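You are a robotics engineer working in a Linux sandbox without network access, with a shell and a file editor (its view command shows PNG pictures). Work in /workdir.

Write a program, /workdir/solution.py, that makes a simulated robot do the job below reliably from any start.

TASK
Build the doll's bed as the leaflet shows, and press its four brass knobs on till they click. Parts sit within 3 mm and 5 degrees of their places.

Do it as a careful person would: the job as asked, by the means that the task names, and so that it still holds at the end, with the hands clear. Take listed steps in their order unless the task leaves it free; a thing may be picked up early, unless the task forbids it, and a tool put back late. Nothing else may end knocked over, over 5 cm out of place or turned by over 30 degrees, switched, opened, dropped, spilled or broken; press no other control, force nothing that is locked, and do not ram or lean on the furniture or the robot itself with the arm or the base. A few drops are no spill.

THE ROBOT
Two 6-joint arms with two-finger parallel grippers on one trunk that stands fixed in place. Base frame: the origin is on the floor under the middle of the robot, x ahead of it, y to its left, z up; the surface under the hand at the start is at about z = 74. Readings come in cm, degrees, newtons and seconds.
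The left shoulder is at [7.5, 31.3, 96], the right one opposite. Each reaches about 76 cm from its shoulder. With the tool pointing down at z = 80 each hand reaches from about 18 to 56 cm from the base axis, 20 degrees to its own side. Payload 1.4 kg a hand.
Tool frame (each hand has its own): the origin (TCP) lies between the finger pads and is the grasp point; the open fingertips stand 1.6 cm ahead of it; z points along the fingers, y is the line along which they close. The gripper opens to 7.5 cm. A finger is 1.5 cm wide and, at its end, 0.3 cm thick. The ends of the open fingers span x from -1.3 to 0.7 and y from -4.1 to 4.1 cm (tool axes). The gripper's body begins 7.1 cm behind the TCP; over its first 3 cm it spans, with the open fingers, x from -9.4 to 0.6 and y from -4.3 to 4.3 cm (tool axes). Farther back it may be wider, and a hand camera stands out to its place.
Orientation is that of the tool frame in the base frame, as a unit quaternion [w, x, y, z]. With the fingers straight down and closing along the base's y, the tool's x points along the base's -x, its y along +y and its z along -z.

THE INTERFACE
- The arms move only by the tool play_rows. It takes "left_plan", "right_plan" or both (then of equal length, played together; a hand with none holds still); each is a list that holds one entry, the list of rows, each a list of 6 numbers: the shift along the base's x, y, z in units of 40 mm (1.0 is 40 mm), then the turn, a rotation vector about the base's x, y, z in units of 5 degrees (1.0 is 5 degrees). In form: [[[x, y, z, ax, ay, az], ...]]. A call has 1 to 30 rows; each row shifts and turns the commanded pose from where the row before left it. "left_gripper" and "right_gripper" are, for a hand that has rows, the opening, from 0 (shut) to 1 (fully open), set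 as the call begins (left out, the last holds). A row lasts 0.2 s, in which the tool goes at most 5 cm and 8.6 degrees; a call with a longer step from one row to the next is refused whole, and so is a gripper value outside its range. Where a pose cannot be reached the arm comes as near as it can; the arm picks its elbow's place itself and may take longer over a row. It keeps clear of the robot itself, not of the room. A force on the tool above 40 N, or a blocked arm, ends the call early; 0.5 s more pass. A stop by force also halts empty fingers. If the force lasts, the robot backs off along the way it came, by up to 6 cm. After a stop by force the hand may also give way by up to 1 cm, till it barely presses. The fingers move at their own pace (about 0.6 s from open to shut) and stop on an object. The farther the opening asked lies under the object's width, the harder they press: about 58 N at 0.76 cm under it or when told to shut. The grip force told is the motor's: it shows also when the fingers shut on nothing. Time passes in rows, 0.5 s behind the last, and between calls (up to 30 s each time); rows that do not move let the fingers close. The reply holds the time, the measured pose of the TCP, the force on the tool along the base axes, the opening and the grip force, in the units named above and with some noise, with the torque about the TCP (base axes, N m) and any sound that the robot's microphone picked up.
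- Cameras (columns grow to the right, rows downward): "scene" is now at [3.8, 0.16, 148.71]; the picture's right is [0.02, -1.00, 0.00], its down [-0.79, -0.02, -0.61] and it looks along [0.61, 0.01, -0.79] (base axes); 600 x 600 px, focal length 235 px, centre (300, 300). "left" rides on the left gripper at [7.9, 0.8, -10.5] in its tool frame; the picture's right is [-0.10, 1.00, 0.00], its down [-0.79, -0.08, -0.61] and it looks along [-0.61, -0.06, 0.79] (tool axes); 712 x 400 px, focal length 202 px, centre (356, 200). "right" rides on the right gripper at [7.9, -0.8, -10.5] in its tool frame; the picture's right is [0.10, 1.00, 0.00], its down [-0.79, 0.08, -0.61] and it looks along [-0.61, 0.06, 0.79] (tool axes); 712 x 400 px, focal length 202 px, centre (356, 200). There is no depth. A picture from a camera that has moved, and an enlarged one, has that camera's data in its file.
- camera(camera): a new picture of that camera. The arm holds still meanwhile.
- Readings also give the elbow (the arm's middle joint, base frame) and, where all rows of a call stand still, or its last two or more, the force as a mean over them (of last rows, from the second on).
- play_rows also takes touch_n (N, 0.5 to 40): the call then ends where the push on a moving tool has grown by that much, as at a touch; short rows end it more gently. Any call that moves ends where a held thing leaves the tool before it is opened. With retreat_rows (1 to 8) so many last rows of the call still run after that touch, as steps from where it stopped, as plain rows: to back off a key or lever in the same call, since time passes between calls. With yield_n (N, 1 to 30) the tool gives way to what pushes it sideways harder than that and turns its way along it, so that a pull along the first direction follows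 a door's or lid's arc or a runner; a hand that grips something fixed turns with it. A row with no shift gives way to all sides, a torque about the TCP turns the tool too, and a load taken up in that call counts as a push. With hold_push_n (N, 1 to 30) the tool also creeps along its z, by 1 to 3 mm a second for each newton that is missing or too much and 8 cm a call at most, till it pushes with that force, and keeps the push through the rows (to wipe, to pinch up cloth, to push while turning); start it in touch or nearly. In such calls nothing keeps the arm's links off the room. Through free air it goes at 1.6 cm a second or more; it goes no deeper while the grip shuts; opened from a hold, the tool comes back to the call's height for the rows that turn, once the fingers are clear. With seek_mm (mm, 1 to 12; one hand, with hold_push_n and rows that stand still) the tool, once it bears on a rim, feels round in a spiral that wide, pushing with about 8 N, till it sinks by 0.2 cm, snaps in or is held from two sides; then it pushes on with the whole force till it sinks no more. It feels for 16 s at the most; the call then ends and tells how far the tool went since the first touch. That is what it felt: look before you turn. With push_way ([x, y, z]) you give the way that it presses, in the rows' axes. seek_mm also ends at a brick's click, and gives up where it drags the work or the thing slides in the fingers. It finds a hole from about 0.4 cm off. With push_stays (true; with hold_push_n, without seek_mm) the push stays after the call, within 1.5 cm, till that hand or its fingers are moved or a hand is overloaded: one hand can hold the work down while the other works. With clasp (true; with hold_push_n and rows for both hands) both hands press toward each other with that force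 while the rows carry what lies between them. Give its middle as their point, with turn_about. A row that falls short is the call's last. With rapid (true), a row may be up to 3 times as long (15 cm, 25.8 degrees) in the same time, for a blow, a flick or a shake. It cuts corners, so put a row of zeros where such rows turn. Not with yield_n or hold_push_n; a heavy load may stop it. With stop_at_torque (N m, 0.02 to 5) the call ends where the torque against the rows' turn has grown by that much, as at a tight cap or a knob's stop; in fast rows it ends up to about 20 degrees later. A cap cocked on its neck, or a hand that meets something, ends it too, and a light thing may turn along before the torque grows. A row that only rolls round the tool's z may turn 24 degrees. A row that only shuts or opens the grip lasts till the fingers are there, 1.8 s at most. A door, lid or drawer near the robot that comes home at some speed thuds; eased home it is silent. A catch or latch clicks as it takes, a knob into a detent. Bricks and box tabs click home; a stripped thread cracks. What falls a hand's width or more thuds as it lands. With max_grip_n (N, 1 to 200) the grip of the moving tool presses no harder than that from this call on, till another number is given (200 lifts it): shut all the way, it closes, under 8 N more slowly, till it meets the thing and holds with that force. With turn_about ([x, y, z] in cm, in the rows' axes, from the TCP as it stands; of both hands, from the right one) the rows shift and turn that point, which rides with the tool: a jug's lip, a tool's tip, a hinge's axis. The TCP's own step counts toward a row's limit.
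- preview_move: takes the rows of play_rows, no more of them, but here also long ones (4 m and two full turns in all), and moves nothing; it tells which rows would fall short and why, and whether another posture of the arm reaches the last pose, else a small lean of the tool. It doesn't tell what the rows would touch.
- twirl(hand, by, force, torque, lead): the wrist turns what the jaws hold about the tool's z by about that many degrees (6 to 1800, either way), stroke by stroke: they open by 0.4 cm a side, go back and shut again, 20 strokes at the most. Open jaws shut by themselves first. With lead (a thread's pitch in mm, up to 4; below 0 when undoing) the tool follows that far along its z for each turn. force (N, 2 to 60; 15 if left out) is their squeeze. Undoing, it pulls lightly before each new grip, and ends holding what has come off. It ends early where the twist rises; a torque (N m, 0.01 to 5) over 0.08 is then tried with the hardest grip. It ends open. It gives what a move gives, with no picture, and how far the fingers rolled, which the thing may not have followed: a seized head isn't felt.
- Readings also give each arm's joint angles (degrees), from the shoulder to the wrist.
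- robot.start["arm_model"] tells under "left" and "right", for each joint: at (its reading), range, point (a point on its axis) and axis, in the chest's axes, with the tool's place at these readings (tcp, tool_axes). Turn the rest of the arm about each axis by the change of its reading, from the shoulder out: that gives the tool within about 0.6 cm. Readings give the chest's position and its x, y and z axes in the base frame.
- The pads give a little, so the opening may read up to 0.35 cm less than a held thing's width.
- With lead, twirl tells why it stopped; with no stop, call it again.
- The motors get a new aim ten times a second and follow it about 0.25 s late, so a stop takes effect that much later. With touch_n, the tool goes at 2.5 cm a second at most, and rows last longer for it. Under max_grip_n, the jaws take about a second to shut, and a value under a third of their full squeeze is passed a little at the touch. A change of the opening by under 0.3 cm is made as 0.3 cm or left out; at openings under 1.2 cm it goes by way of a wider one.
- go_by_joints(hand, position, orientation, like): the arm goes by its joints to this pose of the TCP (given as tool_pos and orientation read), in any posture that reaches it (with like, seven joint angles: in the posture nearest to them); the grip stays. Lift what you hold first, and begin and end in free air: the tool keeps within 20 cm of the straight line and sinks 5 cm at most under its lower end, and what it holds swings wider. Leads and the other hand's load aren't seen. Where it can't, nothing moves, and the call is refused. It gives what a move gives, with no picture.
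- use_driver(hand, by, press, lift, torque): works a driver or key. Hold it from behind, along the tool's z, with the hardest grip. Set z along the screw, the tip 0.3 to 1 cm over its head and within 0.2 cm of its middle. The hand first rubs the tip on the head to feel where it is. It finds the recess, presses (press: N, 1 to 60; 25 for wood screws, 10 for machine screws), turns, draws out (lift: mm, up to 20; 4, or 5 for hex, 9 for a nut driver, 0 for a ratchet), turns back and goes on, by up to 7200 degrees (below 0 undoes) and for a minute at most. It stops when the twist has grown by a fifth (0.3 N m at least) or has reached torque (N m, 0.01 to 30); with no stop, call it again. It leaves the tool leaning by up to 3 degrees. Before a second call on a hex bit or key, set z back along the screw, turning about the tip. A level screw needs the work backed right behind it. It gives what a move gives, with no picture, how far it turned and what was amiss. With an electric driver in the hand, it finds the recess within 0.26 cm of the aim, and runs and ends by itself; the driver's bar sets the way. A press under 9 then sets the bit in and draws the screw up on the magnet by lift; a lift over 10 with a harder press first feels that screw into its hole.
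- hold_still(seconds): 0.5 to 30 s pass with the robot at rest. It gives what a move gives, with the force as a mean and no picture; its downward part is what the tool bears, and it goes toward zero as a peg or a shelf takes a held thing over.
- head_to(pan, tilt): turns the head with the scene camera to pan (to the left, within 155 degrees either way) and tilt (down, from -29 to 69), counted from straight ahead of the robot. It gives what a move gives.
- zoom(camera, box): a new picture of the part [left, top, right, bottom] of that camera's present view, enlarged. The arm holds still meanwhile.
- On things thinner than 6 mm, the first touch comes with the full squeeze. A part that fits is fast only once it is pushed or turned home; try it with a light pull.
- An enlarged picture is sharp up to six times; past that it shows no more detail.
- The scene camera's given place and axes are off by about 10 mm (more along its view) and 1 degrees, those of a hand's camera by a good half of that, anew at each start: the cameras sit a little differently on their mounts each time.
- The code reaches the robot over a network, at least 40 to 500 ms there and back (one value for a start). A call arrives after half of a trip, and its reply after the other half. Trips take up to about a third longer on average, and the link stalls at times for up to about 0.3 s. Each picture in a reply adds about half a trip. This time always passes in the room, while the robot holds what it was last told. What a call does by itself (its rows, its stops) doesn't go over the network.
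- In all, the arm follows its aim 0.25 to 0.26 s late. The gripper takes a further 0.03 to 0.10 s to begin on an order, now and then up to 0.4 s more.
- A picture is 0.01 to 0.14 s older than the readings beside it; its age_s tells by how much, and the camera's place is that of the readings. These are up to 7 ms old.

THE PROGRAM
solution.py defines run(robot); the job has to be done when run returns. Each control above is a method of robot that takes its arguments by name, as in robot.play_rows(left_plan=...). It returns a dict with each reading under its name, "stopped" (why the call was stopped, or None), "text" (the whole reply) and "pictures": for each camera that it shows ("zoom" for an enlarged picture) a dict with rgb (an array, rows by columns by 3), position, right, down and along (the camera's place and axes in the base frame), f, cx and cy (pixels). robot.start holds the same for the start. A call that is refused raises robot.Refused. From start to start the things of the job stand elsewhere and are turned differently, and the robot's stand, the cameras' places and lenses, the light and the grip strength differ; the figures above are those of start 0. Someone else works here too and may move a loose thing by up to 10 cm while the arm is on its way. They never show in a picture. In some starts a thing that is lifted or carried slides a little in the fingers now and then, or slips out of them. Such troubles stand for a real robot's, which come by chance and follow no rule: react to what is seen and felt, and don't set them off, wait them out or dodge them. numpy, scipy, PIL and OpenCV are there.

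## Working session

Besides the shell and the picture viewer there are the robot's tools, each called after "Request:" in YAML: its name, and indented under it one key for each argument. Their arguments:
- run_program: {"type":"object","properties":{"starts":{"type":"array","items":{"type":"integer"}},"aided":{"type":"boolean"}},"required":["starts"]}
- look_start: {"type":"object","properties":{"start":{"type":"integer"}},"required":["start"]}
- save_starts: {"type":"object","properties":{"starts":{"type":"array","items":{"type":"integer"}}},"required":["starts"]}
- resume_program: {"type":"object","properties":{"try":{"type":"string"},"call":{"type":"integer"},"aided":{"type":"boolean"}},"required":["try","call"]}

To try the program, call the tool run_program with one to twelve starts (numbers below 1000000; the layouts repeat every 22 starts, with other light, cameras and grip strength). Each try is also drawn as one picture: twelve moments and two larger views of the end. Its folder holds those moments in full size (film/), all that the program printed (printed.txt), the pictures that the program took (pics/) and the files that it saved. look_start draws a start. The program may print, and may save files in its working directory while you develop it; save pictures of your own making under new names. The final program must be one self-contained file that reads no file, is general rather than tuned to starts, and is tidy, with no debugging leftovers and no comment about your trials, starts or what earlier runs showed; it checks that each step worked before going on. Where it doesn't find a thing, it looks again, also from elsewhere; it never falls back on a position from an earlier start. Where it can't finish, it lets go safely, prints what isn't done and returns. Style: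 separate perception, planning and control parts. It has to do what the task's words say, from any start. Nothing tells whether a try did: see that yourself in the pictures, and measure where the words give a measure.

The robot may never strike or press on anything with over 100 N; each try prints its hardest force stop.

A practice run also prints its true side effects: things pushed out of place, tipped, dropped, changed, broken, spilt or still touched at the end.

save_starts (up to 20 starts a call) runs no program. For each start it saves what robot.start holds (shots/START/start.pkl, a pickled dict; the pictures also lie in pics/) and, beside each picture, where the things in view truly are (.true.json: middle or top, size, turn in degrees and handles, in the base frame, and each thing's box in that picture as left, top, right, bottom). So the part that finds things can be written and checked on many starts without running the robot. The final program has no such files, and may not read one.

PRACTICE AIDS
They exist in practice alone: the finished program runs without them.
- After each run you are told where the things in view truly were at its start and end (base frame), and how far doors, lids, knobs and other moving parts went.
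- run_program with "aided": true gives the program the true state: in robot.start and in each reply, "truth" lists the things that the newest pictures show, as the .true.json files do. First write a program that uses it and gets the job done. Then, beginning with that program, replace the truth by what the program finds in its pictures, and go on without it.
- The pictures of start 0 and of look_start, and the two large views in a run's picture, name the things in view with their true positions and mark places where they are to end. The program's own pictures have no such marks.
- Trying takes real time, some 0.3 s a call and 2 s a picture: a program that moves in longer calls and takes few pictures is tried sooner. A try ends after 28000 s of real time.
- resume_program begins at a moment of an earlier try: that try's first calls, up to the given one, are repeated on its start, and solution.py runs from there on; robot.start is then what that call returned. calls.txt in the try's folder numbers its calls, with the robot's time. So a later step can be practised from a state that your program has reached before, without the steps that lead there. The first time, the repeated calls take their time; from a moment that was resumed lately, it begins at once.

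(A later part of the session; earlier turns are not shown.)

```bash
cd /workdir; cat src/d_find.py src/e_world.py
```

```text
# ======================================================================================
# Perception: finding the board and the loose parts
# ======================================================================================

def camera_pose(picture):
    u, _, vt = np.linalg.svd(np.c_[picture["right"], picture["down"], picture["along"]])
    return Pose(picture["position"], u @ vt)


def ramp(value, low, high):
    return np.clip((value - low) / (high - low), 0, 1)


def green_view(picture, camera):
    """A view that shows only what is green."""
    red, green, blue = np.moveaxis(View(picture, camera).smooth, 2, 0)
    shade = 60 + 120 * ramp(green - red, -0.08, 0.04) * (green > blue - 0.1)
    return View({**picture, "rgb": np.dstack([shade] * 3).astype(np.uint8)}, camera)


def guess_board(green, level):
    """Where a rectangle of the board's size covers the most green."""
    xs, ys = np.arange(10, 105, 0.5), np.arange(-95, 95, 0.5)
    grid = np.stack(np.broadcast_arrays(xs[:, None], ys, level), -1)
    felt = cv2.remap(green.rgb[..., 0], green.project(grid)[0].astype(np.float32), None, cv2.INTER_LINEAR)
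    felt = ramp(felt.astype(np.float32), 60, 180)
    span = np.arange(-52, 52.1, 0.5)
    offsets = np.stack(np.broadcast_arrays(span[:, None], span, 0), -1)
    guesses = []
    for yaw in np.arange(-30, 30.1, 1.5):
        outside = np.max(np.abs(offsets @ rot(EZ, yaw))[..., :2] - BOARD_HALF, -1)
        kernel = (outside < 0) - 2.0 * ((outside > 0) & (outside < 3))
        score = cv2.filter2D(felt, -1, kernel, borderType=cv2.BORDER_CONSTANT)
        i, j = np.unravel_index(score.argmax(), score.shape)
        guesses.append((score[i, j], flat_pose(xs[i], ys[j], level, yaw)))
    return max(guesses, key=first)[1]


def mosaic(pictures, camera):
    """One view made of enlargements of the same camera, the first of them at the back."""
    f = max(picture["f"] for picture in pictures[1:])
    spans = [(np.array([(0, 0), picture["rgb"].shape[1::-1]]) - (picture["cx"], picture["cy"]))
             * f / picture["f"] for picture in pictures]
    low, high = np.min(spans[1:], (0, 1)), np.max(spans[1:], (0, 1))
    size = np.ceil(high - low).astype(int)
    rgb = np.zeros((size[1], size[0], 3), np.uint8)
    for picture, span in zip(pictures, spans):
        scale = f / picture["f"]
        warp = np.c_[scale * np.eye(2), span[0] - low + (scale - 1) / 2]
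        cv2.warpAffine(picture["rgb"], warp, tuple(size), rgb, cv2.INTER_LINEAR, cv2.BORDER_TRANSPARENT)
    return View({"rgb": rgb, "f": f, "cx": -low[0], "cy": -low[1]}, camera)


class Part(Frame):
    """A thing of the job, with the uncertainty of its pose in its parent's axes."""

    def __init__(self, kind, pose):
        super().__init__(pose, None, SOLIDS[kind])
        self.kind, self.family, self.built = kind, family(kind), False
        self.doubt = on_table(0.1, 0.6)

    @property
    def middle(self):
        return self.pose(self.solid.centre)


def floor_at(board, x, y):
    """Height of what lies under places: the felt, or the table beside it."""
    local = board.pose.inv(np.stack(np.broadcast_arrays(x, y, 0.0), -1))
    return board.pose.p[2] - BOARD_THICK * np.any(np.abs(local[..., :2]) > BOARD_HALF, -1)


def looseness(kind, pose, board):
    """How a resting part may differ from a rough guess; on the board's edge it may tilt."""
    solid = SOLIDS[kind]
    corners = pose(box(*np.c_[solid.low, solid.high].ravel()))
    askew = np.ptp(floor_at(board, *corners[:, :2].T)) > 0
    if kind == "knob":
        tilt = 12 if askew or pose.tilt > 120 else 3
        return freedom((0.4, 0.4, 0.3 * askew), (tilt, tilt, 15))
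    turn = np.radians(45 / solid.radius)
    askew = askew and kind in ("slat", "rail")
    along = np.diag([1.1, 0.5, 0.4 * askew, 0.05 * askew, 0.6 * turn * askew, turn])
    return np.kron(np.eye(2), rot(EZ, pose.yaw)) @ along[:, along.any(0)]


class Finder:
    """Finds parts in one view: by colour and contrast first, then by fitting their edges."""

    NEUTRAL = 0.4
    SURE = 0.66

    def __init__(self, view, board, known, felt):
        self.view, self.board, self.known = view, board, list(known)
        self.colour = view.blurred(1.5)
        self.hidden = view.cover(self.known)
        red, green, blue = np.moveaxis(self.colour - felt.astype(np.float32), 2, 0)
        warm, yellow = red - green, green - blue
        self.materials = {"wood": ramp(warm, 0.16, 0.28) * ramp(warm, 0.85, 0.7),
                          "paint": ramp(green, 0.1, 0.35) * ramp(warm, 0.36, 0.27),
                          "heart": cv2.dilate(ramp(warm, 0.6, 0.8), np.ones((7, 7))),
                          "brass": ramp(yellow - 0.6 * warm, 0.08, 0.28) * ramp(warm, 0.1, 0.2)}

    def _at(self, image, points):
        pixels, depth = self.view.project(points)
        u, v = (np.clip(pixels[..., a] + 0.5, 0, self.view.size[a] - 1).astype(int) for a in (0, 1))
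        inside = (depth > 1) & (u > 0) & (v > 0) & (u < self.view.size[0] - 1) & (v < self.view.size[1] - 1)
        return image[v, u], inside & (self.hidden[v, u] == 0)

    def _rest(self, kind, R, x, y):
        in_holder = family(kind) == "panel" and R[2, 2] > 0.7
        return resting(kind, R, x, y, floor_at(self.board, x, y) + HOLDER_FLOOR * in_holder)

    @staticmethod
    def _probes(kind):
        """Points in a part, each with its material, and the line and girth that it has there."""
        if kind == "knob":
            return [(np.zeros(3), "brass", axis, np.full(3, 0.75))
                    for axis in (EX, EY, unit(EX + EY), unit(EX - EY))]
        if family(kind) == "panel":
            shoulder, _, tip = PANELS[kind]
            return [(EZ * (tip + 1.7), "heart", None, None)] + [
                (np.array([x, 0, z]), "paint", None, None)
                for x in (-6.5, 6.5, -3, 3) for z in (shoulder - 0.6, shoulder - 2)]
        probes = []
        for low, high in SOLIDS[kind].bulk:
            half, axis = (high - low) / 2, np.eye(3)[np.argmax(high - low)]
            for share in (0, -0.85, 0.85, -0.45, 0.45) if half.max() > 3 else ():
                probes.append(((low + high) / 2 + share * half * axis, "paint" if kind == "slat" else "wood",
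                               axis, half * (1 - axis)))
        return sorted(probes, key=lambda probe: abs(probe[0][0]))

    def proposals(self, kind, roll, places):
        """Poses of a part that lies in this way over one of the places, the likeliest first."""
        solid, probes = SOLIDS[kind], self._probes(kind)
        period = 360 if family(kind) in ("end", "panel") and roll else 180
        yaws = np.linspace(0, period, 1 if kind == "knob" else int(solid.high[0] * period / 32), endpoint=False)
        R = spin(2, yaws) @ rot(EX, roll)
        lying = self._rest(kind, rot(EX, roll), *self.board.pose.p[:2])
        height = lying(solid.centre)[2] - self.board.pose.p[2]
        middles = np.c_[places, floor_at(self.board, *places.T) + height]
        if roll == 0 or period == 180:
            like, shown = self._at(self.materials[probes[0][1]], middles + R[0] @ (probes[0][0] - solid.centre))
            middles = middles[(like > 0.3) | ~shown & self.view.shows(middles)]
        spot, turn = np.mgrid[:len(middles), :len(yaws)].reshape(2, -1)
        score = np.zeros(len(spot))
        for k, (point, material, axis, girth) in enumerate(probes):
            inner = middles[spot] + (R @ (point - solid.centre))[turn]
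            like, shown = self._at(self.materials[material], inner)
            if axis is not None:
                across = unit(cross((R @ axis)[turn], inner - self.view.camera.pose.p))
                reach = np.abs(np.einsum("na,nab->nb", across, R[turn])) @ girth + 0.7
                colour, stands_out = self._at(self.colour, inner)[0], 0
                for side in (-1, 1):
                    beside, free = self._at(self.colour, inner + side * across * reach[:, None])
                    contrast = ramp(np.linalg.norm(beside - colour, axis=1), 0.08, 0.4)
                    stands_out = stands_out + np.where(free, contrast, 0.7) / 2
                like = like * stands_out ** 2
            score += np.where(shown, like, self.NEUTRAL)
            keep = score > 0.07 + 0.38 * k
            spot, turn, score = spot[keep], turn[keep], score[keep]
        if kind in ("slat", "rail"):
            for beyond in (-1.2, -2.4, 1.2, 2.4):
                ends = middles[spot] + R[turn, :, 0] * (np.sign(beyond) * solid.high[0] + beyond)
                like, shown = self._at(self.materials[probes[0][1]], ends)
                score -= np.where(shown, like, self.NEUTRAL) * 0.25
        while len(score):
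            best = np.argmax(score)
            yield self._rest(kind, R[turn[best]], *middles[spot[best], :2])
            near = np.linalg.norm(middles[spot] - middles[spot[best]], axis=1) < 2.0
            keep = ~(near & (np.abs(wrap(yaws[turn] - yaws[turn[best]], period)) < 15))
            spot, turn, score = spot[keep], turn[keep], score[keep]

    def overlap(self, pose):
        """How well a knob's outline covers the brass about it."""
        pieces = [self.view.project(pose(piece))[0] for piece in SOLIDS["knob"].pieces]
        reach = 2.1 * self.view.f / self.view.project(pose.p)[1]
        corner, scale = self.view.project(pose.p)[0] - reach, 24 / reach
        warp = np.c_[scale * np.eye(2), -scale * corner]
        brass, hidden = (cv2.warpAffine(image, warp, (48, 48)) for image in (self.materials["brass"], self.hidden))
        brass = ndimage.binary_fill_holes(cv2.morphologyEx(brass, cv2.MORPH_CLOSE, np.ones((5, 5))) > 0.4)
        drawn = np.zeros((48, 48), np.uint8)
        for pixels in pieces:
            cv2.fillConvexPoly(drawn, cv2.convexHull(((pixels - corner) * scale * 16).astype(np.int32)), 1, shift=4)
        drawn, seen = drawn > 0, hidden == 0
        return np.sum(drawn & brass & seen) / (np.sum((drawn | brass) & seen) + 10)

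    def weigh(self, kind, pose, search=True):
        """Fits a part from a rough guess; returns its merit and its pose."""
        body = Frame(pose, None, SOLIDS[kind])
        fit = Fit([self.view], [body], {body: looseness(kind, pose, self.board)}, self.known,
                  4 if kind == "knob" else 8)
        if search:
            fit.search(tries=700, most=120)
        fit.refine((5, 3) if search else (6, 3))
        merit = fit.quality() - 0.004 * fit.x @ fit.x
        return (0.35 * merit + 0.65 * self.overlap(body.pose) if kind == "knob" else merit), body.pose

    def identify(self, kind, pose):
        """Tries each way in which the part could lie at about this pose; returns the best."""
        x, y, _ = middle = pose(SOLIDS[kind].centre)
        if kind in ("slat", "rail"):
            guesses = [self._rest(kind, rot(EZ, pose.yaw) @ rot(EX, roll), x, y) for roll in ROLLS[kind]]
            return max((self.weigh(kind, guess) for guess in guesses), key=first)
        if kind != "knob":
            return self.weigh(kind, pose)
        middle = self._brass_middle(middle)
        guesses = []
        for roll, step in zip(ROLLS[kind], (20, 360, 120)):
            for yaw in range(0, 360, step):
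                guess = self._rest(kind, rot(EZ, yaw) @ rot(EX, roll), x, y)
                spot = self.view.on_level(middle, guess(KNOB_BULK)[2])
                guesses.append(guess.shifted(spot - guess(KNOB_BULK)))
        guesses.sort(key=lambda guess: -self.overlap(guess))
        return max((self.weigh(kind, guess, False) for guess in guesses[:8]), key=first)

    def _brass_middle(self, point):
        """The pixel in the middle of the patch of brass near a point."""
        pixel, depth = self.view.project(point)
        disc = np.mgrid[-10:11, -10:11].reshape(2, -1).T / 10
        disc = disc[np.sum(disc ** 2, 1) <= 1] * 2.0 * self.view.f / depth
        for _ in range(3):
            brass = cv2.remap(self.materials["brass"], (pixel + disc)[None].astype(np.float32), None,
                              cv2.INTER_LINEAR)[0]
            pixel = pixel + brass @ disc / (brass.sum() + 1)
        return pixel

    def collides(self, kind, pose):
        """Whether a part at this pose would share its room with a known one."""
        balls = SOLIDS[kind].balls
        return any(np.mean(box_gaps(pose(balls[:, :3]), [other]) < 0.3 * balls[:, 3]) > 0.2
                   for other in self.known if isinstance(other, Part))

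    def find(self, kind, count, places, rolls=None, patience=6):
        """Up to `count` parts of a kind over the places; they join the known bodies."""
        found = []
        for roll in rolls or ROLLS[family(kind)][:1]:
            misses = 0
            for pose in self.proposals(kind, roll, places):
                if len(found) == count or misses > patience:
                    break
                if self.collides(kind, pose):
                    continue
                merit, pose = self.identify(kind, pose) if kind == "knob" else self.weigh(kind, pose)
                if merit > 0.35 and kind in ("slat", "rail"):
                    merit, pose = max((merit, pose), self.identify(kind, pose), key=first)
                if merit > self.SURE and not self.collides(kind, pose):
                    found.append(Part(kind, pose))
                    found[-1].merit = merit
                    self.known.append(found[-1])
                    self.hidden |= self.view.cover(found[-1:])
                else:
                    misses += 1
        return found


def felt_colour(view, board):
    """The felt's log colour in a view, by which the other colours are judged."""
    spots = board.pose(np.mgrid[-16:17:2, -42:43:2, 0:1].reshape(3, -1).T)
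    u, v = view.project(spots[view.shows(spots)])[0].astype(int).T
    colours = view.blurred(1.5)[v, u]
    return np.median(colours[np.argsort(colours[:, 0] - colours[:, 1])[:len(colours) // 2 + 1]], 0)


# ======================================================================================
# Perception: the model of the world, kept up to date by looks
# ======================================================================================

class ArmModel:
    """Where one arm, its fingers and its camera truly stand."""

    def __init__(self, drive, picture):
        self.drive, self.side, self.linkage = drive, drive.side, drive.linkage
        self.calibration = Calibration(self.linkage)
        self.tool = Frame(self.linkage.pose(drive.q))
        self.camera = Frame(self.tool.pose.inv @ camera_pose(picture), self.tool)
        self.fingers = {s: Frame(Pose(), self.tool, solid) for s, solid in FINGER_SOLIDS.items()}
        self.links = {k: Frame(Pose(), None, solid) for k, solid in LINK_SCREENS.items()}
        self.bodies = [*self.fingers.values(), *self.links.values(),
                       *(Frame(Pose(), self.fingers[s], solid) for s, solid in FINGER_FEET.items()),
                       Frame(Pose(), self.tool, PALM), Frame(Pose(), self.tool, CAMERA_MOUNT)]
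        self.update()

    def update(self):
        self.q, self.opening = self.drive.q, self.drive.reading("width")
        places, axes = self.calibration.chain(self.q)
        self.tool.local = Pose(places[-1], axes[-1])
        for k, link in self.links.items():
            link.local = Pose(places[k], axes[k])
        for side, finger in self.fingers.items():
            finger.local = Pose((0, side * self.opening / 2, 0))

    def fit_camera(self, pictures):
        """Finds how the camera sits on the hand from the open fingers in its pictures."""
        views = [View(picture, self.camera) for picture in pictures]
        fit = Fit(views, self.fingers.values(), {self.camera: freedom(0.6, 0.4)}, spacing=5)
        fit.search()
        fit.refine((5, 3, 2))


class World:
    """The board, the parts, the arms and the cameras. Places count from the board as first seen."""

    BOARD_LEVEL = 74.9
    WORK_AREA = box(-25, 23, -56, 62, -1, 5)
    BED_DOUBT = on_table(0.15, 0.5)

    def __init__(self, link, drives):
        self.link = link
        self.start_pictures = link.readings["pictures"]
        self.arms = [ArmModel(drive, self.start_pictures[drive.side]) for drive in drives]
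        self.scene = Frame(camera_pose(self.start_pictures["scene"]))
        self.board = Frame(Pose(), None, SOLIDS["board"])
        self.bed = Frame(Pose())
        self.parts, self.holder, self.felt = [], None, {}

    def update(self):
        for arm in self.arms:
            arm.update()

    @property
    def things(self):
        return self.parts + [self.holder] * (self.holder is not None)

    @property
    def screens(self):
        return [body for arm in self.arms for body in arm.bodies]

    def loose(self, kind=None):
        return [part for part in self.parts if not part.built and kind in (None, part.kind)]

    def missing(self, kind):
        return COUNTS[kind] - sum(part.kind == kind for part in self.parts)

    def picture(self, name, camera, points=None, most=6.0):
        """A camera's picture, enlarged as far as these points allow."""
        wide = View(self.start_pictures[name], camera) if points is not None else None
        if wide is not None and (wide.project(points)[1] > 1).any():
            pixels, depth = wide.project(points)
            pixels = np.clip(pixels[depth > 1], 0, wide.size)
            share = max(np.max(np.ptp(pixels, axis=0) / wide.size), 1 / most)
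            if share < 0.8:
                half = share * wide.size / 2
                middle = np.clip((pixels.min(0) + pixels.max(0)) / 2, half, wide.size - half)
                return self.link.picture(name, np.r_[middle - half, middle + half])
        return self.link.picture(name)

    def scene_view(self, points):
        return View(self.picture("scene", self.scene, points), self.scene)

    def hand_view(self, arm, points=None):
        self.update()
        return View(self.picture(arm.side, arm.camera, points, most=3.5), arm.camera)

    def overview(self, wide):
        """The whole work area, put together from enlargements of the scene camera."""
        tiles = [self.picture("scene", self.scene, self.board.pose(box(-25, 23, y, y + 43, -1, 5)))
                 for y in (-57, -19, 19)]
        return mosaic([wide] + tiles, self.scene)

    def first_survey(self):
        """Finds the board, fits the scene camera to it, and finds the parts."""
        wide = self.link.picture("scene")
        green = green_view(wide, self.scene)
        self.board.local = guess_board(green, self.BOARD_LEVEL)
        free = {self.board: on_table(1.5, 1.5), self.scene: freedom((0, 0, 1.2), 1.0)}
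        fit = Fit([green], [Frame(Pose(), self.board, SOLIDS["felt"])], free)
        fit.search()
        fit.refine((4, 3))
        view = self.overview(wide)
        if Fit([view], [self.board], free).refine((8, 5, 3)).quality() < 0.5:
            return False
        self.find_missing(view)
        free = {thing: thing.doubt for thing in self.things}
        Fit([view], self.things + [self.board], {**free, self.scene: freedom(0.3, 0.2)}, self.screens).refine()
        return True

    def survey(self):
        """Checks all parts in an overview and looks for those that aren't where they were."""
        view = self.overview(self.link.picture("scene"))
        self.fit([view], suspects={self.bed: on_table(0.6, 2)})
        self.find_missing(view, every_way=True)

    def find_missing(self, view, every_way=False):
        """Looks through one view for the parts whose places aren't known."""
        self.update()
        if not any(map(self.missing, COUNTS)) and self.holder:
            return
        if view.camera not in self.felt:
            self.felt[view.camera] = felt_colour(view, self.board)
        finder = Finder(view, self.board, self.things + self.screens, self.felt[view.camera])
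        low, high = self.WORK_AREA[0], self.WORK_AREA[-1]
        places = self.board.pose(np.mgrid[low[0]:high[0]:0.55, low[1]:high[1]:0.55, 0:1].reshape(3, -1).T)
        places = places[view.shows(places, -20)][:, :2]
        for usual in (True, False) if every_way else (True,):
            for kind in filter(self.missing, COUNTS):
                rolls = ROLLS[family(kind)][:1] if usual else ROLLS[family(kind)][1:2]
                if usual or kind != "knob":
                    self.parts += finder.find(kind, self.missing(kind), places, rolls)
        panels = [part.pose for part in self.parts if part.family == "panel" and part.pose.tilt < 20]
        if self.holder is None and len(panels) == 2:
            middle = (panels[0].p + panels[1].p) / 2
            self.holder = Part("holder", flat_pose(*middle[:2], self.board.pose.p[2], panels[0].yaw))
        for part in self.loose():
            if part.parent is None:
                part.doubt = looseness(part.kind, part.pose, self.board) * 0.15

    def fit(self, views, arm=None, suspects=None):
        """Fits the model to new views. `suspects` are frames that may be off by more than usual.

        The arm's calibration learns from it, and loose parts that aren't there are struck off.
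        """
        self.update()
        suspects = suspects or {}
        things = [t for t in self.things if t in suspects or any(
            view.shows(t.pose(t.solid.balls[:, :3])).any() for view in views)]
        free = {thing: thing.doubt for thing in things}
        free.update({self.bed: self.BED_DOUBT, self.scene: freedom(0.06, 0.04), **suspects})
        scene = self.scene.local
        if arm:
            free[arm.tool] = arm.calibration.doubt(arm.q)
        fit = Fit(views, things + [self.board], free, self.things + self.screens)
        if arm:
            fixed = [b for b in fit.bodies if not b.rides_on(arm.tool)]
            fit.search_for(arm.tool, fixed, [view for view in views if view.camera is arm.camera])
        for frame in suspects:
            fit.search_for(frame, [thing for thing in things if thing.rides_on(frame)])
        fit.refine((7, 4, 3))
        self.scene.local = scene
        if fit.quality() < 0.35:
            fit.undo()
        elif arm:
            slot = fit.slots[arm.tool]
            arm.calibration.learn(arm.q, arm.tool.pose, fit.covariance[slot, slot])
        self.update()
        if fit.quality() >= 0.35:
            self.parts = [part for part in self.parts if part.parent is not None
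                          or fit.seen(part) < 20 or fit.quality(part) > 0.33]
        return fit
```

```bash
cd /workdir; cat src/f_grasps.py src/g_plan.py
```

```text
# ======================================================================================
# Planning: grasps, and the places of the parts in the bed
# ======================================================================================

class Grasp:
    """The tool's pose in a part's frame, and the part's width between the fingers.

    In a rough grasp the tool comes to another pose, `approach`, and the part turns as it is gripped.
    """

    def __init__(self, local, width, cost, approach=None, span=None):
        self.local, self.width, self.cost, self.rough = local, width, cost, approach is not None
        self.approach, self.span = approach or local, span or width


def leaning(lean, yaw=0):
    """Tool axes that point down; a lean above zero lowers the camera's side."""
    return rot(EZ, yaw) @ rot(EY, 180 - lean)


def pinch(point, R, pad=(-0.3, 0, 0.5)):
    """The tool pose that brings a spot between the pads to a point."""
    return Pose(point - R @ pad, R)


def bar_grasps(section, alongs, leans, foot, reach, yaws=(0,)):
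    """Grasps from above on a bar along x; the fingers end `foot` over its underside."""
    y0, y1, z0 = section
    for along, lean, yaw in itertools.product(alongs, leans, yaws):
        tool = pinch(np.array([along, (y0 + y1) / 2, 0]), leaning(lean, yaw), (-0.2, 0, 0.9))
        z, front, back = FINGER_CUTS[:3, :3].T
        lowest = tool(np.c_[np.r_[front, back], np.zeros(6), np.r_[z, z]])[:, 2].min()
        yield Grasp(tool.shifted(EZ * (z0 + foot - lowest)), y1 - y0, (lean / 45) ** 2 + (along / reach) ** 2)


def nearest_roll(kind, pose):
    return max(ROLLS[family(kind)], key=lambda roll: pose.R[2] @ rot(EX, roll)[2])


def grasps_of(kind, roll=0):
    """The grasps on a part; for slats and rails, those from the side that lies on top."""
    solid, leans = SOLIDS[kind], (-30, -15, 0, 15, 30, 42)
    if kind in ("slat", "rail"):
        lying = Pose(R=rot(EX, roll))
        corners = lying(solid.corners)
        section = corners[:, 1].min(), corners[:, 1].max(), corners[:, 2].min()
        alongs = (0, -2, 2, -3.6, 3.6) if kind == "slat" else (0, -2.4, 2.4, -5, 5, -7.2, 7.2)
        foot = 0.8 if np.ptp(corners[:, 2]) > 2.5 else 0.35
        upright = bar_grasps(section, alongs, leans, foot, solid.high[0] / 2, (0, 180) if roll % 180 else (0,))
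        return [Grasp(lying.inv @ grasp.local, grasp.width, grasp.cost) for grasp in upright]
    if kind == "knob":
        return [Grasp(pinch(np.zeros(3), leaning(lean), (-0.1, 0, 1.0)), 2.2, 0.3 * (lean / 90) ** 2)
                for lean in range(-180, 180, 15)]
    if family(kind) == "panel":
        shoulder, top, _ = PANELS[kind]
        return [Grasp(pinch(np.array([x, 0, shoulder + (top - shoulder) * np.sqrt(1 - (x / 6.6) ** 2) - 1.0]),
                            leaning(lean)), 0.6, (lean / 60) ** 2 + (x / 6) ** 2)
                for x in (0, -2, 2, -4, 4) for lean in (-45, -30, -15, 0, 15, 30, 42, 52, 62, 72, 82)]
    post = np.array([-8.5, 0, POST_TOP[kind.split()[0]] - 1.4])
    return [*bar_grasps((-0.6, 0.6, 3.2), (0, 2.5), leans, 1.4, 6),
            *(Grasp(pinch(post, leaning(lean, yaw)), 2.2, 1 + (lean / 45) ** 2)
              for yaw in (0, 90, 180, 270) for lean in (-60, -45, -30, -15, 0, 15, 30, 45, 60))]


def rough_grasps(kind, roll):
    """Grasps askew, for parts that lie too far off or too close to something for a square one."""
    grasps = []
    if kind == "knob":
        for twist, lean in itertools.product((30, 60, 90, 120, 150, 210, 240, 270, 300, 330), (-15, 0, 15, 30)):
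            tool = pinch(KNOB_BULK / 2, leaning(90) @ rot(EZ, twist) @ rot(EY, -lean), (-0.1, 0, 1.05))
            grasps.append(Grasp(tool, 2.8, 3 + (lean / 45) ** 2, tool, 3.2))
    elif kind in ("slat", "rail"):
        up = rot(EX, roll)[2]
        for grasp, (twist, slant) in itertools.product(grasps_of(kind, roll), (
                (0, 10), (0, -10), (0, 20), (0, -20), (20, 0), (-20, 0), (35, 0), (-35, 0), (35, 10), (-35, 10),
                (35, -10), (-35, -10))):
            tool = grasp.local.turned(rot(up, twist) @ rot(EX, slant), grasp.local((-0.2, 0, 0.9)))
            span = grasp.width + abs(twist) / 14
            grasps.append(Grasp(grasp.local, grasp.width, grasp.cost + 1 + abs(twist) / 12 + abs(slant) / 6,
                                tool.shifted(up * abs(slant) * span * 0.006), span))
    return grasps


def pressing_grasps():
    """Deep grasps on an upright knob; at a slight lean the push goes through the wrist."""
    return [Grasp(pinch(np.zeros(3), leaning(lean), (-0.3, 0, 0.5)), 2.2, ((lean - 10) / 12) ** 2)
            for lean in (0, 5, 10, 15, 20, 27, 35)]


def symmetries(kind):
    """Turns under which a part looks the same, each with a cost; the tall end best keeps its facing."""
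    return [(Pose(R=rot(EZ, yaw)), 4.0 * (kind == "tall end" and yaw > 0))
            for yaw in range(0, 360, 15 if kind == "knob" else 180)]


def nearest_twin(kind, pose, to):
    """The pose among a part's symmetric ones that is turned least from another."""
    if kind == "knob":
        swing = cross(to.R[:, 2], pose.R[:, 2])
        angle = np.degrees(np.arctan2(norm(swing), to.R[:, 2] @ pose.R[:, 2]))
        return Pose(pose.p, rot(unit(swing), angle) @ to.R)
    return min((pose @ turn for turn, _ in symmetries(kind)), key=lambda twin: twin.gap_to(to)[1])


def spanning(a, b):
    """The level pose midway between two points, with x from the first to the second."""
    return flat_pose(*(a + b) / 2, np.degrees(np.arctan2(b[1] - a[1], b[0] - a[0])))


class Slot:
    """One place in the bed; its pose follows from the parts that carry it."""

    def __init__(self, name, kind, supports, rule):
        self.name, self.kind, self.supports, self.rule = name, kind, supports, rule
        self.part = None

    @property
    def pose(self):
        return self.rule(*(s.pose if s.part is None else s.part.pose for s in self.supports))


def bed_slots(site):
    """The slots in the leaflet's order, for a bed about a site whose y points to the tall end."""
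    def on(pose, *point):
        return pose @ Pose(point)

    tall = Slot("tall end", "tall end", [], lambda: on(site, 0, END_SPACING / 2, 0))
    short = Slot("short end", "short end", [tall], lambda end: on(end, 0, -END_SPACING, 0))
    ends = {"tall": tall, "short": short}
    rails = [Slot(f"{side} rail", "rail", [short, tall],
                  lambda a, b, x=x: spanning(a((x, 0, RAIL_Z)), b((x, 0, RAIL_Z))))
             for side, x in (("far", RAIL_X), ("near", -RAIL_X))]
    slats = [Slot(f"slat {k + 3}", "slat", rails[::-1],
                  lambda a, b, x=k * SLAT_PITCH: spanning(a((x, 0, SLAT_Z - RAIL_Z)), b((x, 0, SLAT_Z - RAIL_Z))))
             for k in (2, -2, 1, -1, 0)]
    panels = [Slot(f"{name} panel", f"{name} panel", [end], lambda end: on(end, 0, 0, BAR_TOP))
              for name, end in ends.items()]
    knobs = [Slot(f"{side} knob of the {name} end", "knob", [end],
                  lambda end, x=x, z=POST_TOP[name] + KNOB_MIDDLE: on(end, x, 0, z))
             for side, x in (("far", PEG_X), ("near", -PEG_X)) for name, end in ends.items()]
    return [tall, short] + rails + slats + panels + knobs


# Height over its seat at which a part enters its joint, and over which it comes clear of the bed.
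ENTRY = {"tall end": 0.0, "short end": 0.0, "rail": 1.5, "slat": 1.2, "knob": PEG_HEIGHT,
         "tall panel": POST_TOP["tall"] - BAR_TOP, "short panel": POST_TOP["short"] - BAR_TOP}
HOVER = {kind: height + (3.2 if kind == "rail" else 2.2) for kind, height in ENTRY.items()}


# ======================================================================================
# Planning: reach, clearance, routes and the order of moves
# ======================================================================================

class Carry:
    """One pick and put: the tool's pose at the pick, and the part's pose when let go."""

    def __init__(self, part, arm, grasp, pick, release, cost):
        self.part, self.arm, self.grasp, self.pick, self.release = part, arm, grasp, pick, release
        self.cost, self.settled = cost, None


def cheapest(carries):
    return min((carry for carry in carries if carry), key=lambda carry: carry.cost, default=None)


def gap_between(part, bodies):
    balls = part.solid.balls
    return (box_gaps(part.pose(balls[:, :3]), bodies) - balls[:, 3]).min()


def stacked(poses):
    return np.array([pose.p for pose in poses]), np.array([pose.R for pose in poses])


def chained(a, b):
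    """Each pose of one stack chained with each of another."""
    return (a[0][..., None, :] + np.einsum("...ij,nj->...ni", a[1], b[0]), a[1][..., None, :, :] @ b[1])


class Planner:
    LIFT, PRESS_LIFT = 5.0, 2.8
    PLAY = 0.55
    JOINT_MARGIN = np.array([4, 4, 15, 4, 4, 4])
    TRANSIT_GAP = 2.2

    def __init__(self, world):
        self.world = world
        behind = BOARD_HALF[0] + 2
        keep_out = screen((behind, 70, -25, 25, -1, 8), (behind + 2, 70, -25, 25, -1, 27),
                          (behind + 2, 70, -80, 80, -1, 4), (-60, 70, -100, -70, -1, 100))
        self.fixtures = [Frame(Pose(), world.board, keep_out),
                         Frame(Pose(), None, screen(*(np.transpose(b).ravel() for b in TRUNK_BOXES)))]
        self.slots = []

    def obstacles(self, *without):
        return [thing for thing in self.world.things if thing not in without] + self.fixtures

    def ghosts(self, slots):
        """The parts that the bed still lacks, as bodies in their places."""
        return [Frame(slot.pose, None, SOLIDS[slot.kind]) for slot in slots if slot.part is None]

    def _gaps(self, centres, radii, obstacles):
        """Least distance of each set of balls from the obstacles and from what they stand on."""
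        flat = centres.reshape(-1, 3)
        low, high = flat.min(0), flat.max(0)
        near = [body for body in obstacles if norm(np.clip(middle := body.pose(body.solid.centre), low, high) - middle)
                < body.solid.radius + 10]
        floor = np.minimum(centres[..., 2] - self.world.board.pose.p[2] + BOARD_THICK,
                           box_gaps(centres, [self.world.board]))
        return (np.minimum(box_gaps(centres, near), floor + 0.15) - radii).min(-1)

    def clearance(self, arm, q, opening, obstacles, load=None):
        """Least gap of the arm at these readings; its bulkier parts count as larger than they are."""
        places, axes = arm.calibration.chain(q)
        hand = gripper_balls(opening)
        hand[:, 3] += 0.5 * (hand[:, 2] < -4.5)
        if load is not None:
            hand = np.vstack([hand, np.c_[load.local(load.solid.balls[:, :3]), load.solid.balls[:, 3]]])
        sets = [(places[-1], axes[-1], hand)] + [(places[k], axes[k], balls + (0, 0, 0, 1))
                                                 for k, balls in LINK_BALLS.items()]
        centres = np.concatenate([p[..., None, :] + balls[:, :3] @ np.swapaxes(R, -1, -2) for p, R, balls in sets], -2)
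        return self._gaps(centres, np.concatenate([balls[:, 3] for *_, balls in sets]), obstacles)

    def _strain(self, arm, q):
        room = np.minimum(q - arm.linkage.low, arm.linkage.high - q) - self.JOINT_MARGIN
        room = np.nan_to_num(room, nan=-1).min(-1)
        return np.where(room > 0, ramp(room, 14, 0), np.inf)

    def rate(self, arm, p, R, opening, rise, obstacles=None):
        """Cost of coming down by `rise` to each tool pose; without obstacles, a quick estimate."""
        cost = np.full(p.shape[:-1], np.inf)
        corners = box(-0.5, 0.6, -opening / 2, opening / 2, TIP_Z, TIP_Z)[::2]
        corners = np.vstack([corners, box(-9.8, 0.6, -4.9, 4.9, -5.4, -5.4)[::2], (12, 0, -10.5)])
        lowest = p[..., 2] + (R[..., 2, :] @ corners.T).min(-1)
        pick = (lowest > floor_at(self.world.board, p[..., 0], p[..., 1]) - 0.9 * (obstacles is not None)) & (R[..., 2, 2] < 0.3)
        p, R = p[pick], R[pick]
        qs = [arm.calibration.solve(p + EZ * rise * share, R) for share in (0, 1)]
        own = np.maximum(*(self._strain(arm, q) for q in qs))
        own += ramp(np.linalg.norm(p - arm.linkage.base, axis=1), 40, 70)
        within = np.isfinite(own)
        if obstacles is not None and within.any():
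            low, high = (q[within] for q in qs)
            gap = self.clearance(arm, np.array([low, (2 * low + high) / 3, high]), opening, obstacles).min(0)
            own[within] += np.where(gap > 0.2, 2 * ramp(gap, 0.55, 0.2), np.inf)
        cost[pick] = own
        return cost

    def options(self, arm, kind, grasps, poses, rise, obstacles=None, picking=False):
        """For each pose of a part and each grasp: the least cost, and the symmetry that gives it."""
        turns, extra = zip(*symmetries(kind))
        p, R = chained(chained(stacked(poses), stacked(turns)),
                       stacked([grasp.approach if picking else grasp.local for grasp in grasps]))
        widths = np.array([grasp.span if picking else grasp.width for grasp in grasps])
        cost = np.zeros(p.shape[:-1])
        for width in set(widths):
            same = widths == width
            cost[..., same] = self.rate(arm, p[:, :, same], R[:, :, same], width + 2 * self.PLAY, rise, obstacles)
        cost += np.array(extra)[:, None]
        return cost.min(1), cost.argmin(1)

    def picks(self, part, arm, grasps, obstacles, rise=LIFT):
        """The grasps that can take a part as it lies, each with its cost and tool pose, best first."""
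        if not grasps:
            return []
        cost, turn = self.options(arm, part.kind, grasps, [part.pose], rise, obstacles, picking=True)
        turns = symmetries(part.kind)
        return sorted(((c + grasp.cost, grasp, part.pose @ turns[k][0] @ grasp.approach)
                       for c, k, grasp in zip(cost[0], turn[0], grasps) if np.isfinite(c)), key=first)

    def _carry(self, part, arm, picks, pose, rise, obstacles):
        if not picks:
            return None
        put, turn = self.options(arm, part.kind, [grasp for _, grasp, _ in picks], [pose], rise, obstacles)
        k = np.argmin(total := put[0] + [cost for cost, _, _ in picks])
        release = pose @ symmetries(part.kind)[turn[0, k]][0]
        return Carry(part, arm, *picks[k][1:], release, total[k]) if np.isfinite(total[k]) else None

    @staticmethod
    def _grasps(part, rough):
        return (rough_grasps if rough else grasps_of)(part.kind, nearest_roll(part.kind, part.pose))

    def direct(self, part, slot, rough=False, ghosts=(), exact=True):
        """The cheapest way of taking a part to its slot in one grip, or None."""
        if rough and part.kind == "knob":
            return None
        grasps = self._grasps(part, rough)
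        at_pick, at_put = (self.obstacles(*w) + list(ghosts) if exact else None for w in ((), (part,)))
        return cheapest(self._carry(part, arm, self.picks(part, arm, grasps, at_pick), slot.pose,
                                    HOVER[part.kind], at_put) for arm in self.world.arms)

    def press(self, knob, ghosts=()):
        """The best grasp from above on a knob that stands on its peg, or None."""
        found = [Carry(knob, arm, grasp, tool, knob.pose, cost) for arm in self.world.arms for cost, grasp, tool
                 in self.picks(knob, arm, pressing_grasps(), self.obstacles() + list(ghosts), self.PRESS_LIFT)[:1]]
        return cheapest(found)

    def room_before(self, kind):
        """What the bed takes up on the felt by the time that parts of a kind have their turn."""
        if family(kind) in ("end", "rail"):
            return self.ghosts(self.slots[:{"tall end": 0, "short end": 1, "rail": 2}[kind]])
        middle = self.slots[0].pose.toward(self.slots[1].pose, 0.5)
        return [Frame(middle, None, screen((-9.6, 9.6, -16.1, 16.1, 0, 7.5)))] + self.ghosts(self.slots[:2])

    def _spots(self, part, obstacles, count=300):
        """Free places on the felt, each as the pose of letting go, the pose after, and a cost."""
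        random, board, solid = np.random.default_rng(0), self.world.board.pose, part.solid
        roll = nearest_roll(part.kind, part.pose)
        if part.kind == "knob":
            rolls, count = [(90, 90)], count // 2
        elif part.family == "end" or roll == 0:
            rolls = [(0, 0)]
        else:
            rolls = [(roll - 58 * np.sign(roll), roll - 90 * np.sign(roll)), (roll, roll)]
        tries = count * (60 if part.kind == "rail" else 15)
        middles = board(np.c_[random.uniform(2 - BOARD_HALF, BOARD_HALF - (7, 2), (tries, 2)), np.zeros(tries)])
        yaws = random.uniform(0, 360, tries)
        lying = resting(part.kind, rot(EX, rolls[0][1]), 0, 0, 0)
        spread = lying(solid.balls[:, :3]) @ np.swapaxes(spin(2, yaws), 1, 2)
        borne = middles[:, None] + spread * (0.7 if part.kind in ("slat", "rail") else 1)
        inside = np.all(np.abs(board.inv(borne)[..., :2]) < BOARD_HALF - 2, (1, 2))
        gaps = np.zeros(tries)
        gaps[inside] = (box_gaps((middles[:, None] + spread)[inside], obstacles) - solid.balls[:, 3]).min(1)
        spots = []
        for k in np.flatnonzero(gaps > (3.5 if len(rolls) > 1 else 1.8))[:count]:
            poses = [resting(part.kind, rot(EZ, yaws[k]) @ rot(EX, angle), *middles[k])
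                     for angle in rolls[k % len(rolls)]]
            spots.append((*poses, 1.5 * ramp(gaps[k], 6, 1.8)))
        return spots

    def park(self, part, slot, rough=False, for_long=False):
        """A carry to a free place from which the part goes best to its slot, or None."""
        arms, kind = self.world.arms, part.kind
        picks = [self.picks(part, arm, self._grasps(part, rough), self.obstacles()) for arm in arms]
        bed = self.room_before(kind) if for_long else []
        spots = self._spots(part, self.obstacles(part) + bed) if any(picks) and part.family != "panel" else []
        if not spots:
            return None
        release, settled, crowding = zip(*spots)
        earlier = self.ghosts(self.slots[:self.slots.index(slot)])
        fixed = [thing for thing in self.obstacles() if getattr(thing, "built", True)] + earlier
        seated = Part(kind, slot.pose)
        puts = [self.picks(seated, arm, grasps_of(kind), fixed, HOVER[kind]) for arm in arms]

        def legs(ends, poses):
            cost = np.full((len(arms), len(poses)), np.inf)
            for k, (arm, own) in enumerate(zip(arms, ends)):
                if own:
                    before, grasps, _ = zip(*own[:14])
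                    cost[k] = (self.options(arm, kind, grasps, poses, self.LIFT)[0] + before).min(1)
            return cost

        there, onward = legs(picks, release), legs(puts, settled)
        handy = self.world.board.pose.p[0] - 10, 0
        detour = np.array([12 + norm(pose.p[:2] - handy) / 5 + abs(nearest_roll(kind, pose)) / 15 * (kind != "knob")
                           for pose in settled])
        estimate, best = there.min(0) + np.minimum(onward.min(0), detour) + crowding, None
        for k in np.argsort(estimate)[:40]:
            if estimate[k] >= (best.cost - 0.7 if best else np.inf):
                break
            a, b = there[:, k].argmin(), onward[:, k].argmin()
            carry = self._carry(part, arms[a], picks[a][:30], release[k], self.LIFT, self.obstacles(part))
            if carry:
                after = Part(kind, settled[k])
                again = self.picks(after, arms[b], [grasp for _, grasp, _ in puts[b]],
                                   self.obstacles(part) + earlier + [after])
                ahead = {grasp: cost - grasp.cost for cost, grasp, _ in puts[b]}
                carry.settled = settled[k]
                carry.cost += min([detour[k]] + [cost + ahead[grasp] for cost, grasp, _ in again]) + crowding[k]
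                best = cheapest((best, carry))
        return best

    def next_carry(self, parts, slot, for_long=False):
        """The best next move toward filling a slot with one of these parts, or None."""
        best = None
        for parking, rough, extra in ((False, False, 0), (True, False, 2), (False, True, 2), (True, True, 5)):
            if best and best.cost < extra + 3 or for_long and not parking:
                continue
            carry = cheapest(self.park(part, slot, rough, for_long) if parking else self.direct(part, slot, rough)
                             for part in parts)
            if carry:
                carry.cost += 2 * parking
            best = cheapest((best, carry))
        return best

    def in_the_way(self, part):
        """Whether a loose part lies in the bed's room, or so near that it couldn't be taken later."""
        room = self.room_before(part.kind)
        gap = gap_between(part, room)
        if part.family in ("panel", "holder") or gap > 12:
            return False
        if gap < (4 if part.family == "end" else 1.2):
            return True
        later = [slot for slot in self.slots if slot.kind == part.kind][0]
        before, grasps = self.ghosts(self.slots[:self.slots.index(later)]), self._grasps(part, False)
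        now, then = (min([9] + [pick[0] for arm in self.world.arms
                                for pick in self.picks(part, arm, grasps, self.fixtures + bed)[:1]])
                     for bed in ([], before))
        return then > now + 3 or then == 9

    def choose_site(self):
        """Lays the bed along the board's near edge, where it takes the fewest moves to build."""
        board, ranked = self.world.board.pose, []
        for y in np.arange(-26, 26.1, 1.5):
            self.slots = bed_slots(board @ Pose((10.4 - BOARD_HALF[0], y, 0)))
            if max(abs(slot.pose.p[1]) for slot in self.slots[:2]) < 40:
                ranked.append((self._site_cost(), self.slots))
        ranked.sort(key=first)
        best = (np.inf, ranked[0][1])
        for cost, self.slots in ranked:
            if cost < best[0]:
                best = min(best, (cost + self._reach_cost(), self.slots), key=first)
        self.slots = best[1]

    def _site_cost(self):
        cost = 0.0
        for thing in self.world.things:
            weight = {"rail": 8, "end": 0, "panel": 100, "holder": 100}.get(thing.family, 4)
            if weight:
                gap = gap_between(thing, self.room_before(thing.kind))
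                cost += weight * ramp(gap, 3.0 if weight == 100 else 6.0, 1.2)
            slots = [slot for slot in self.slots if slot.kind == thing.kind]
            if slots and thing.family not in ("knob", "panel"):
                carry = self.direct(thing, slots[-1], exact=False)
                cost += min(carry.cost if carry else np.inf, 6)
        return cost

    def _reach_cost(self):
        """The cost of the steps that leave no choice: the far rail, the panels and the far knobs."""
        ends, rail = self.ghosts(self.slots[:2]), Part("rail", self.slots[2].pose)
        costs = [min([60] + [pick[0] for arm in self.world.arms for pick in
                             self.picks(rail, arm, grasps_of("rail"), ends + self.fixtures, HOVER["rail"])[:1]])]
        things, self.world.parts = self.world.parts, self.world.loose("tall panel") + self.world.loose("short panel")
        for slot in self.slots[9:11]:
            for panel in self.world.loose(slot.kind):
                carry = self.direct(panel, slot, ghosts=ends)
                costs.append(carry.cost if carry else 15 if slot.kind == "tall panel" else 60)
                self.world.parts = [part for part in self.world.parts if part is not panel]
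        for slot in self.slots[11:13]:
            carry = self.press(Part("knob", slot.pose), ends)
            costs.append(1.5 * carry.cost if carry else 60)
        self.world.parts = things
        return sum(costs)

    def route(self, arm, goal, opening, load=None):
        """Joint waypoints from where the arm is to a goal, clear of everything; or None."""
        others = [body for other in self.world.arms if other is not arm for body in other.bodies]
        obstacles, start = self.obstacles(load) + others, arm.q
        ends = self.clearance(arm, np.array([start, goal]), opening, obstacles, load)
        tools = [arm.calibration.pose(q) for q in (start, goal)]

        def raised(q, tool):
            upward = [arm.calibration.solve(tool.p + EZ * rise, tool.R) for rise in (4, 9, 15, 22)]
            tipped = [q - (0, angle, 0, 0, 0, 0) for angle in (12, 24, 36)]
            return [q] + [node for node in upward + tipped if arm.linkage.room(node) > 3]

        def shortfall(a, b):
            key = a.tobytes() + b.tobytes()
            if key not in checked:
                qs = np.linspace(a, b, int(np.abs(b - a).max() / 2) + 2)
                places = arm.calibration.chain(qs)[0][-1]
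                needed = np.min([gap - 0.15 + 0.2 * np.linalg.norm(places - tool.p, axis=1)
                                 for gap, tool in zip(ends, tools)], 0)
                checked[key] = np.max(np.minimum(needed, self.TRANSIT_GAP)
                                      - self.clearance(arm, qs, opening, obstacles, load))
            return checked[key]

        checked, paths = {}, []
        for a, b in itertools.product(raised(start, tools[0]), raised(goal, tools[1])):
            paths += [[start, a, b, goal], [start, a, rest_joints(arm), b, goal]]
        paths.sort(key=lambda path: np.sum(np.linalg.norm(np.diff(path, axis=0) * (1, 1, 1, .6, .5, .3), axis=1)))
        for allowed in (0.0, 0.7):
            for path in paths:
                legs = [(a, b) for a, b in zip(path, path[1:]) if a is not b]
                if all(shortfall(a, b) <= allowed for a, b in legs):
                    return [b for _, b in legs]
        return None


def rest_joints(arm):
    """Drawn back and up, so that the scene camera sees the whole board."""
    return np.array([5 * np.sign(arm.linkage.base[1]), -35, 85, 75, 0, 0.0])
```

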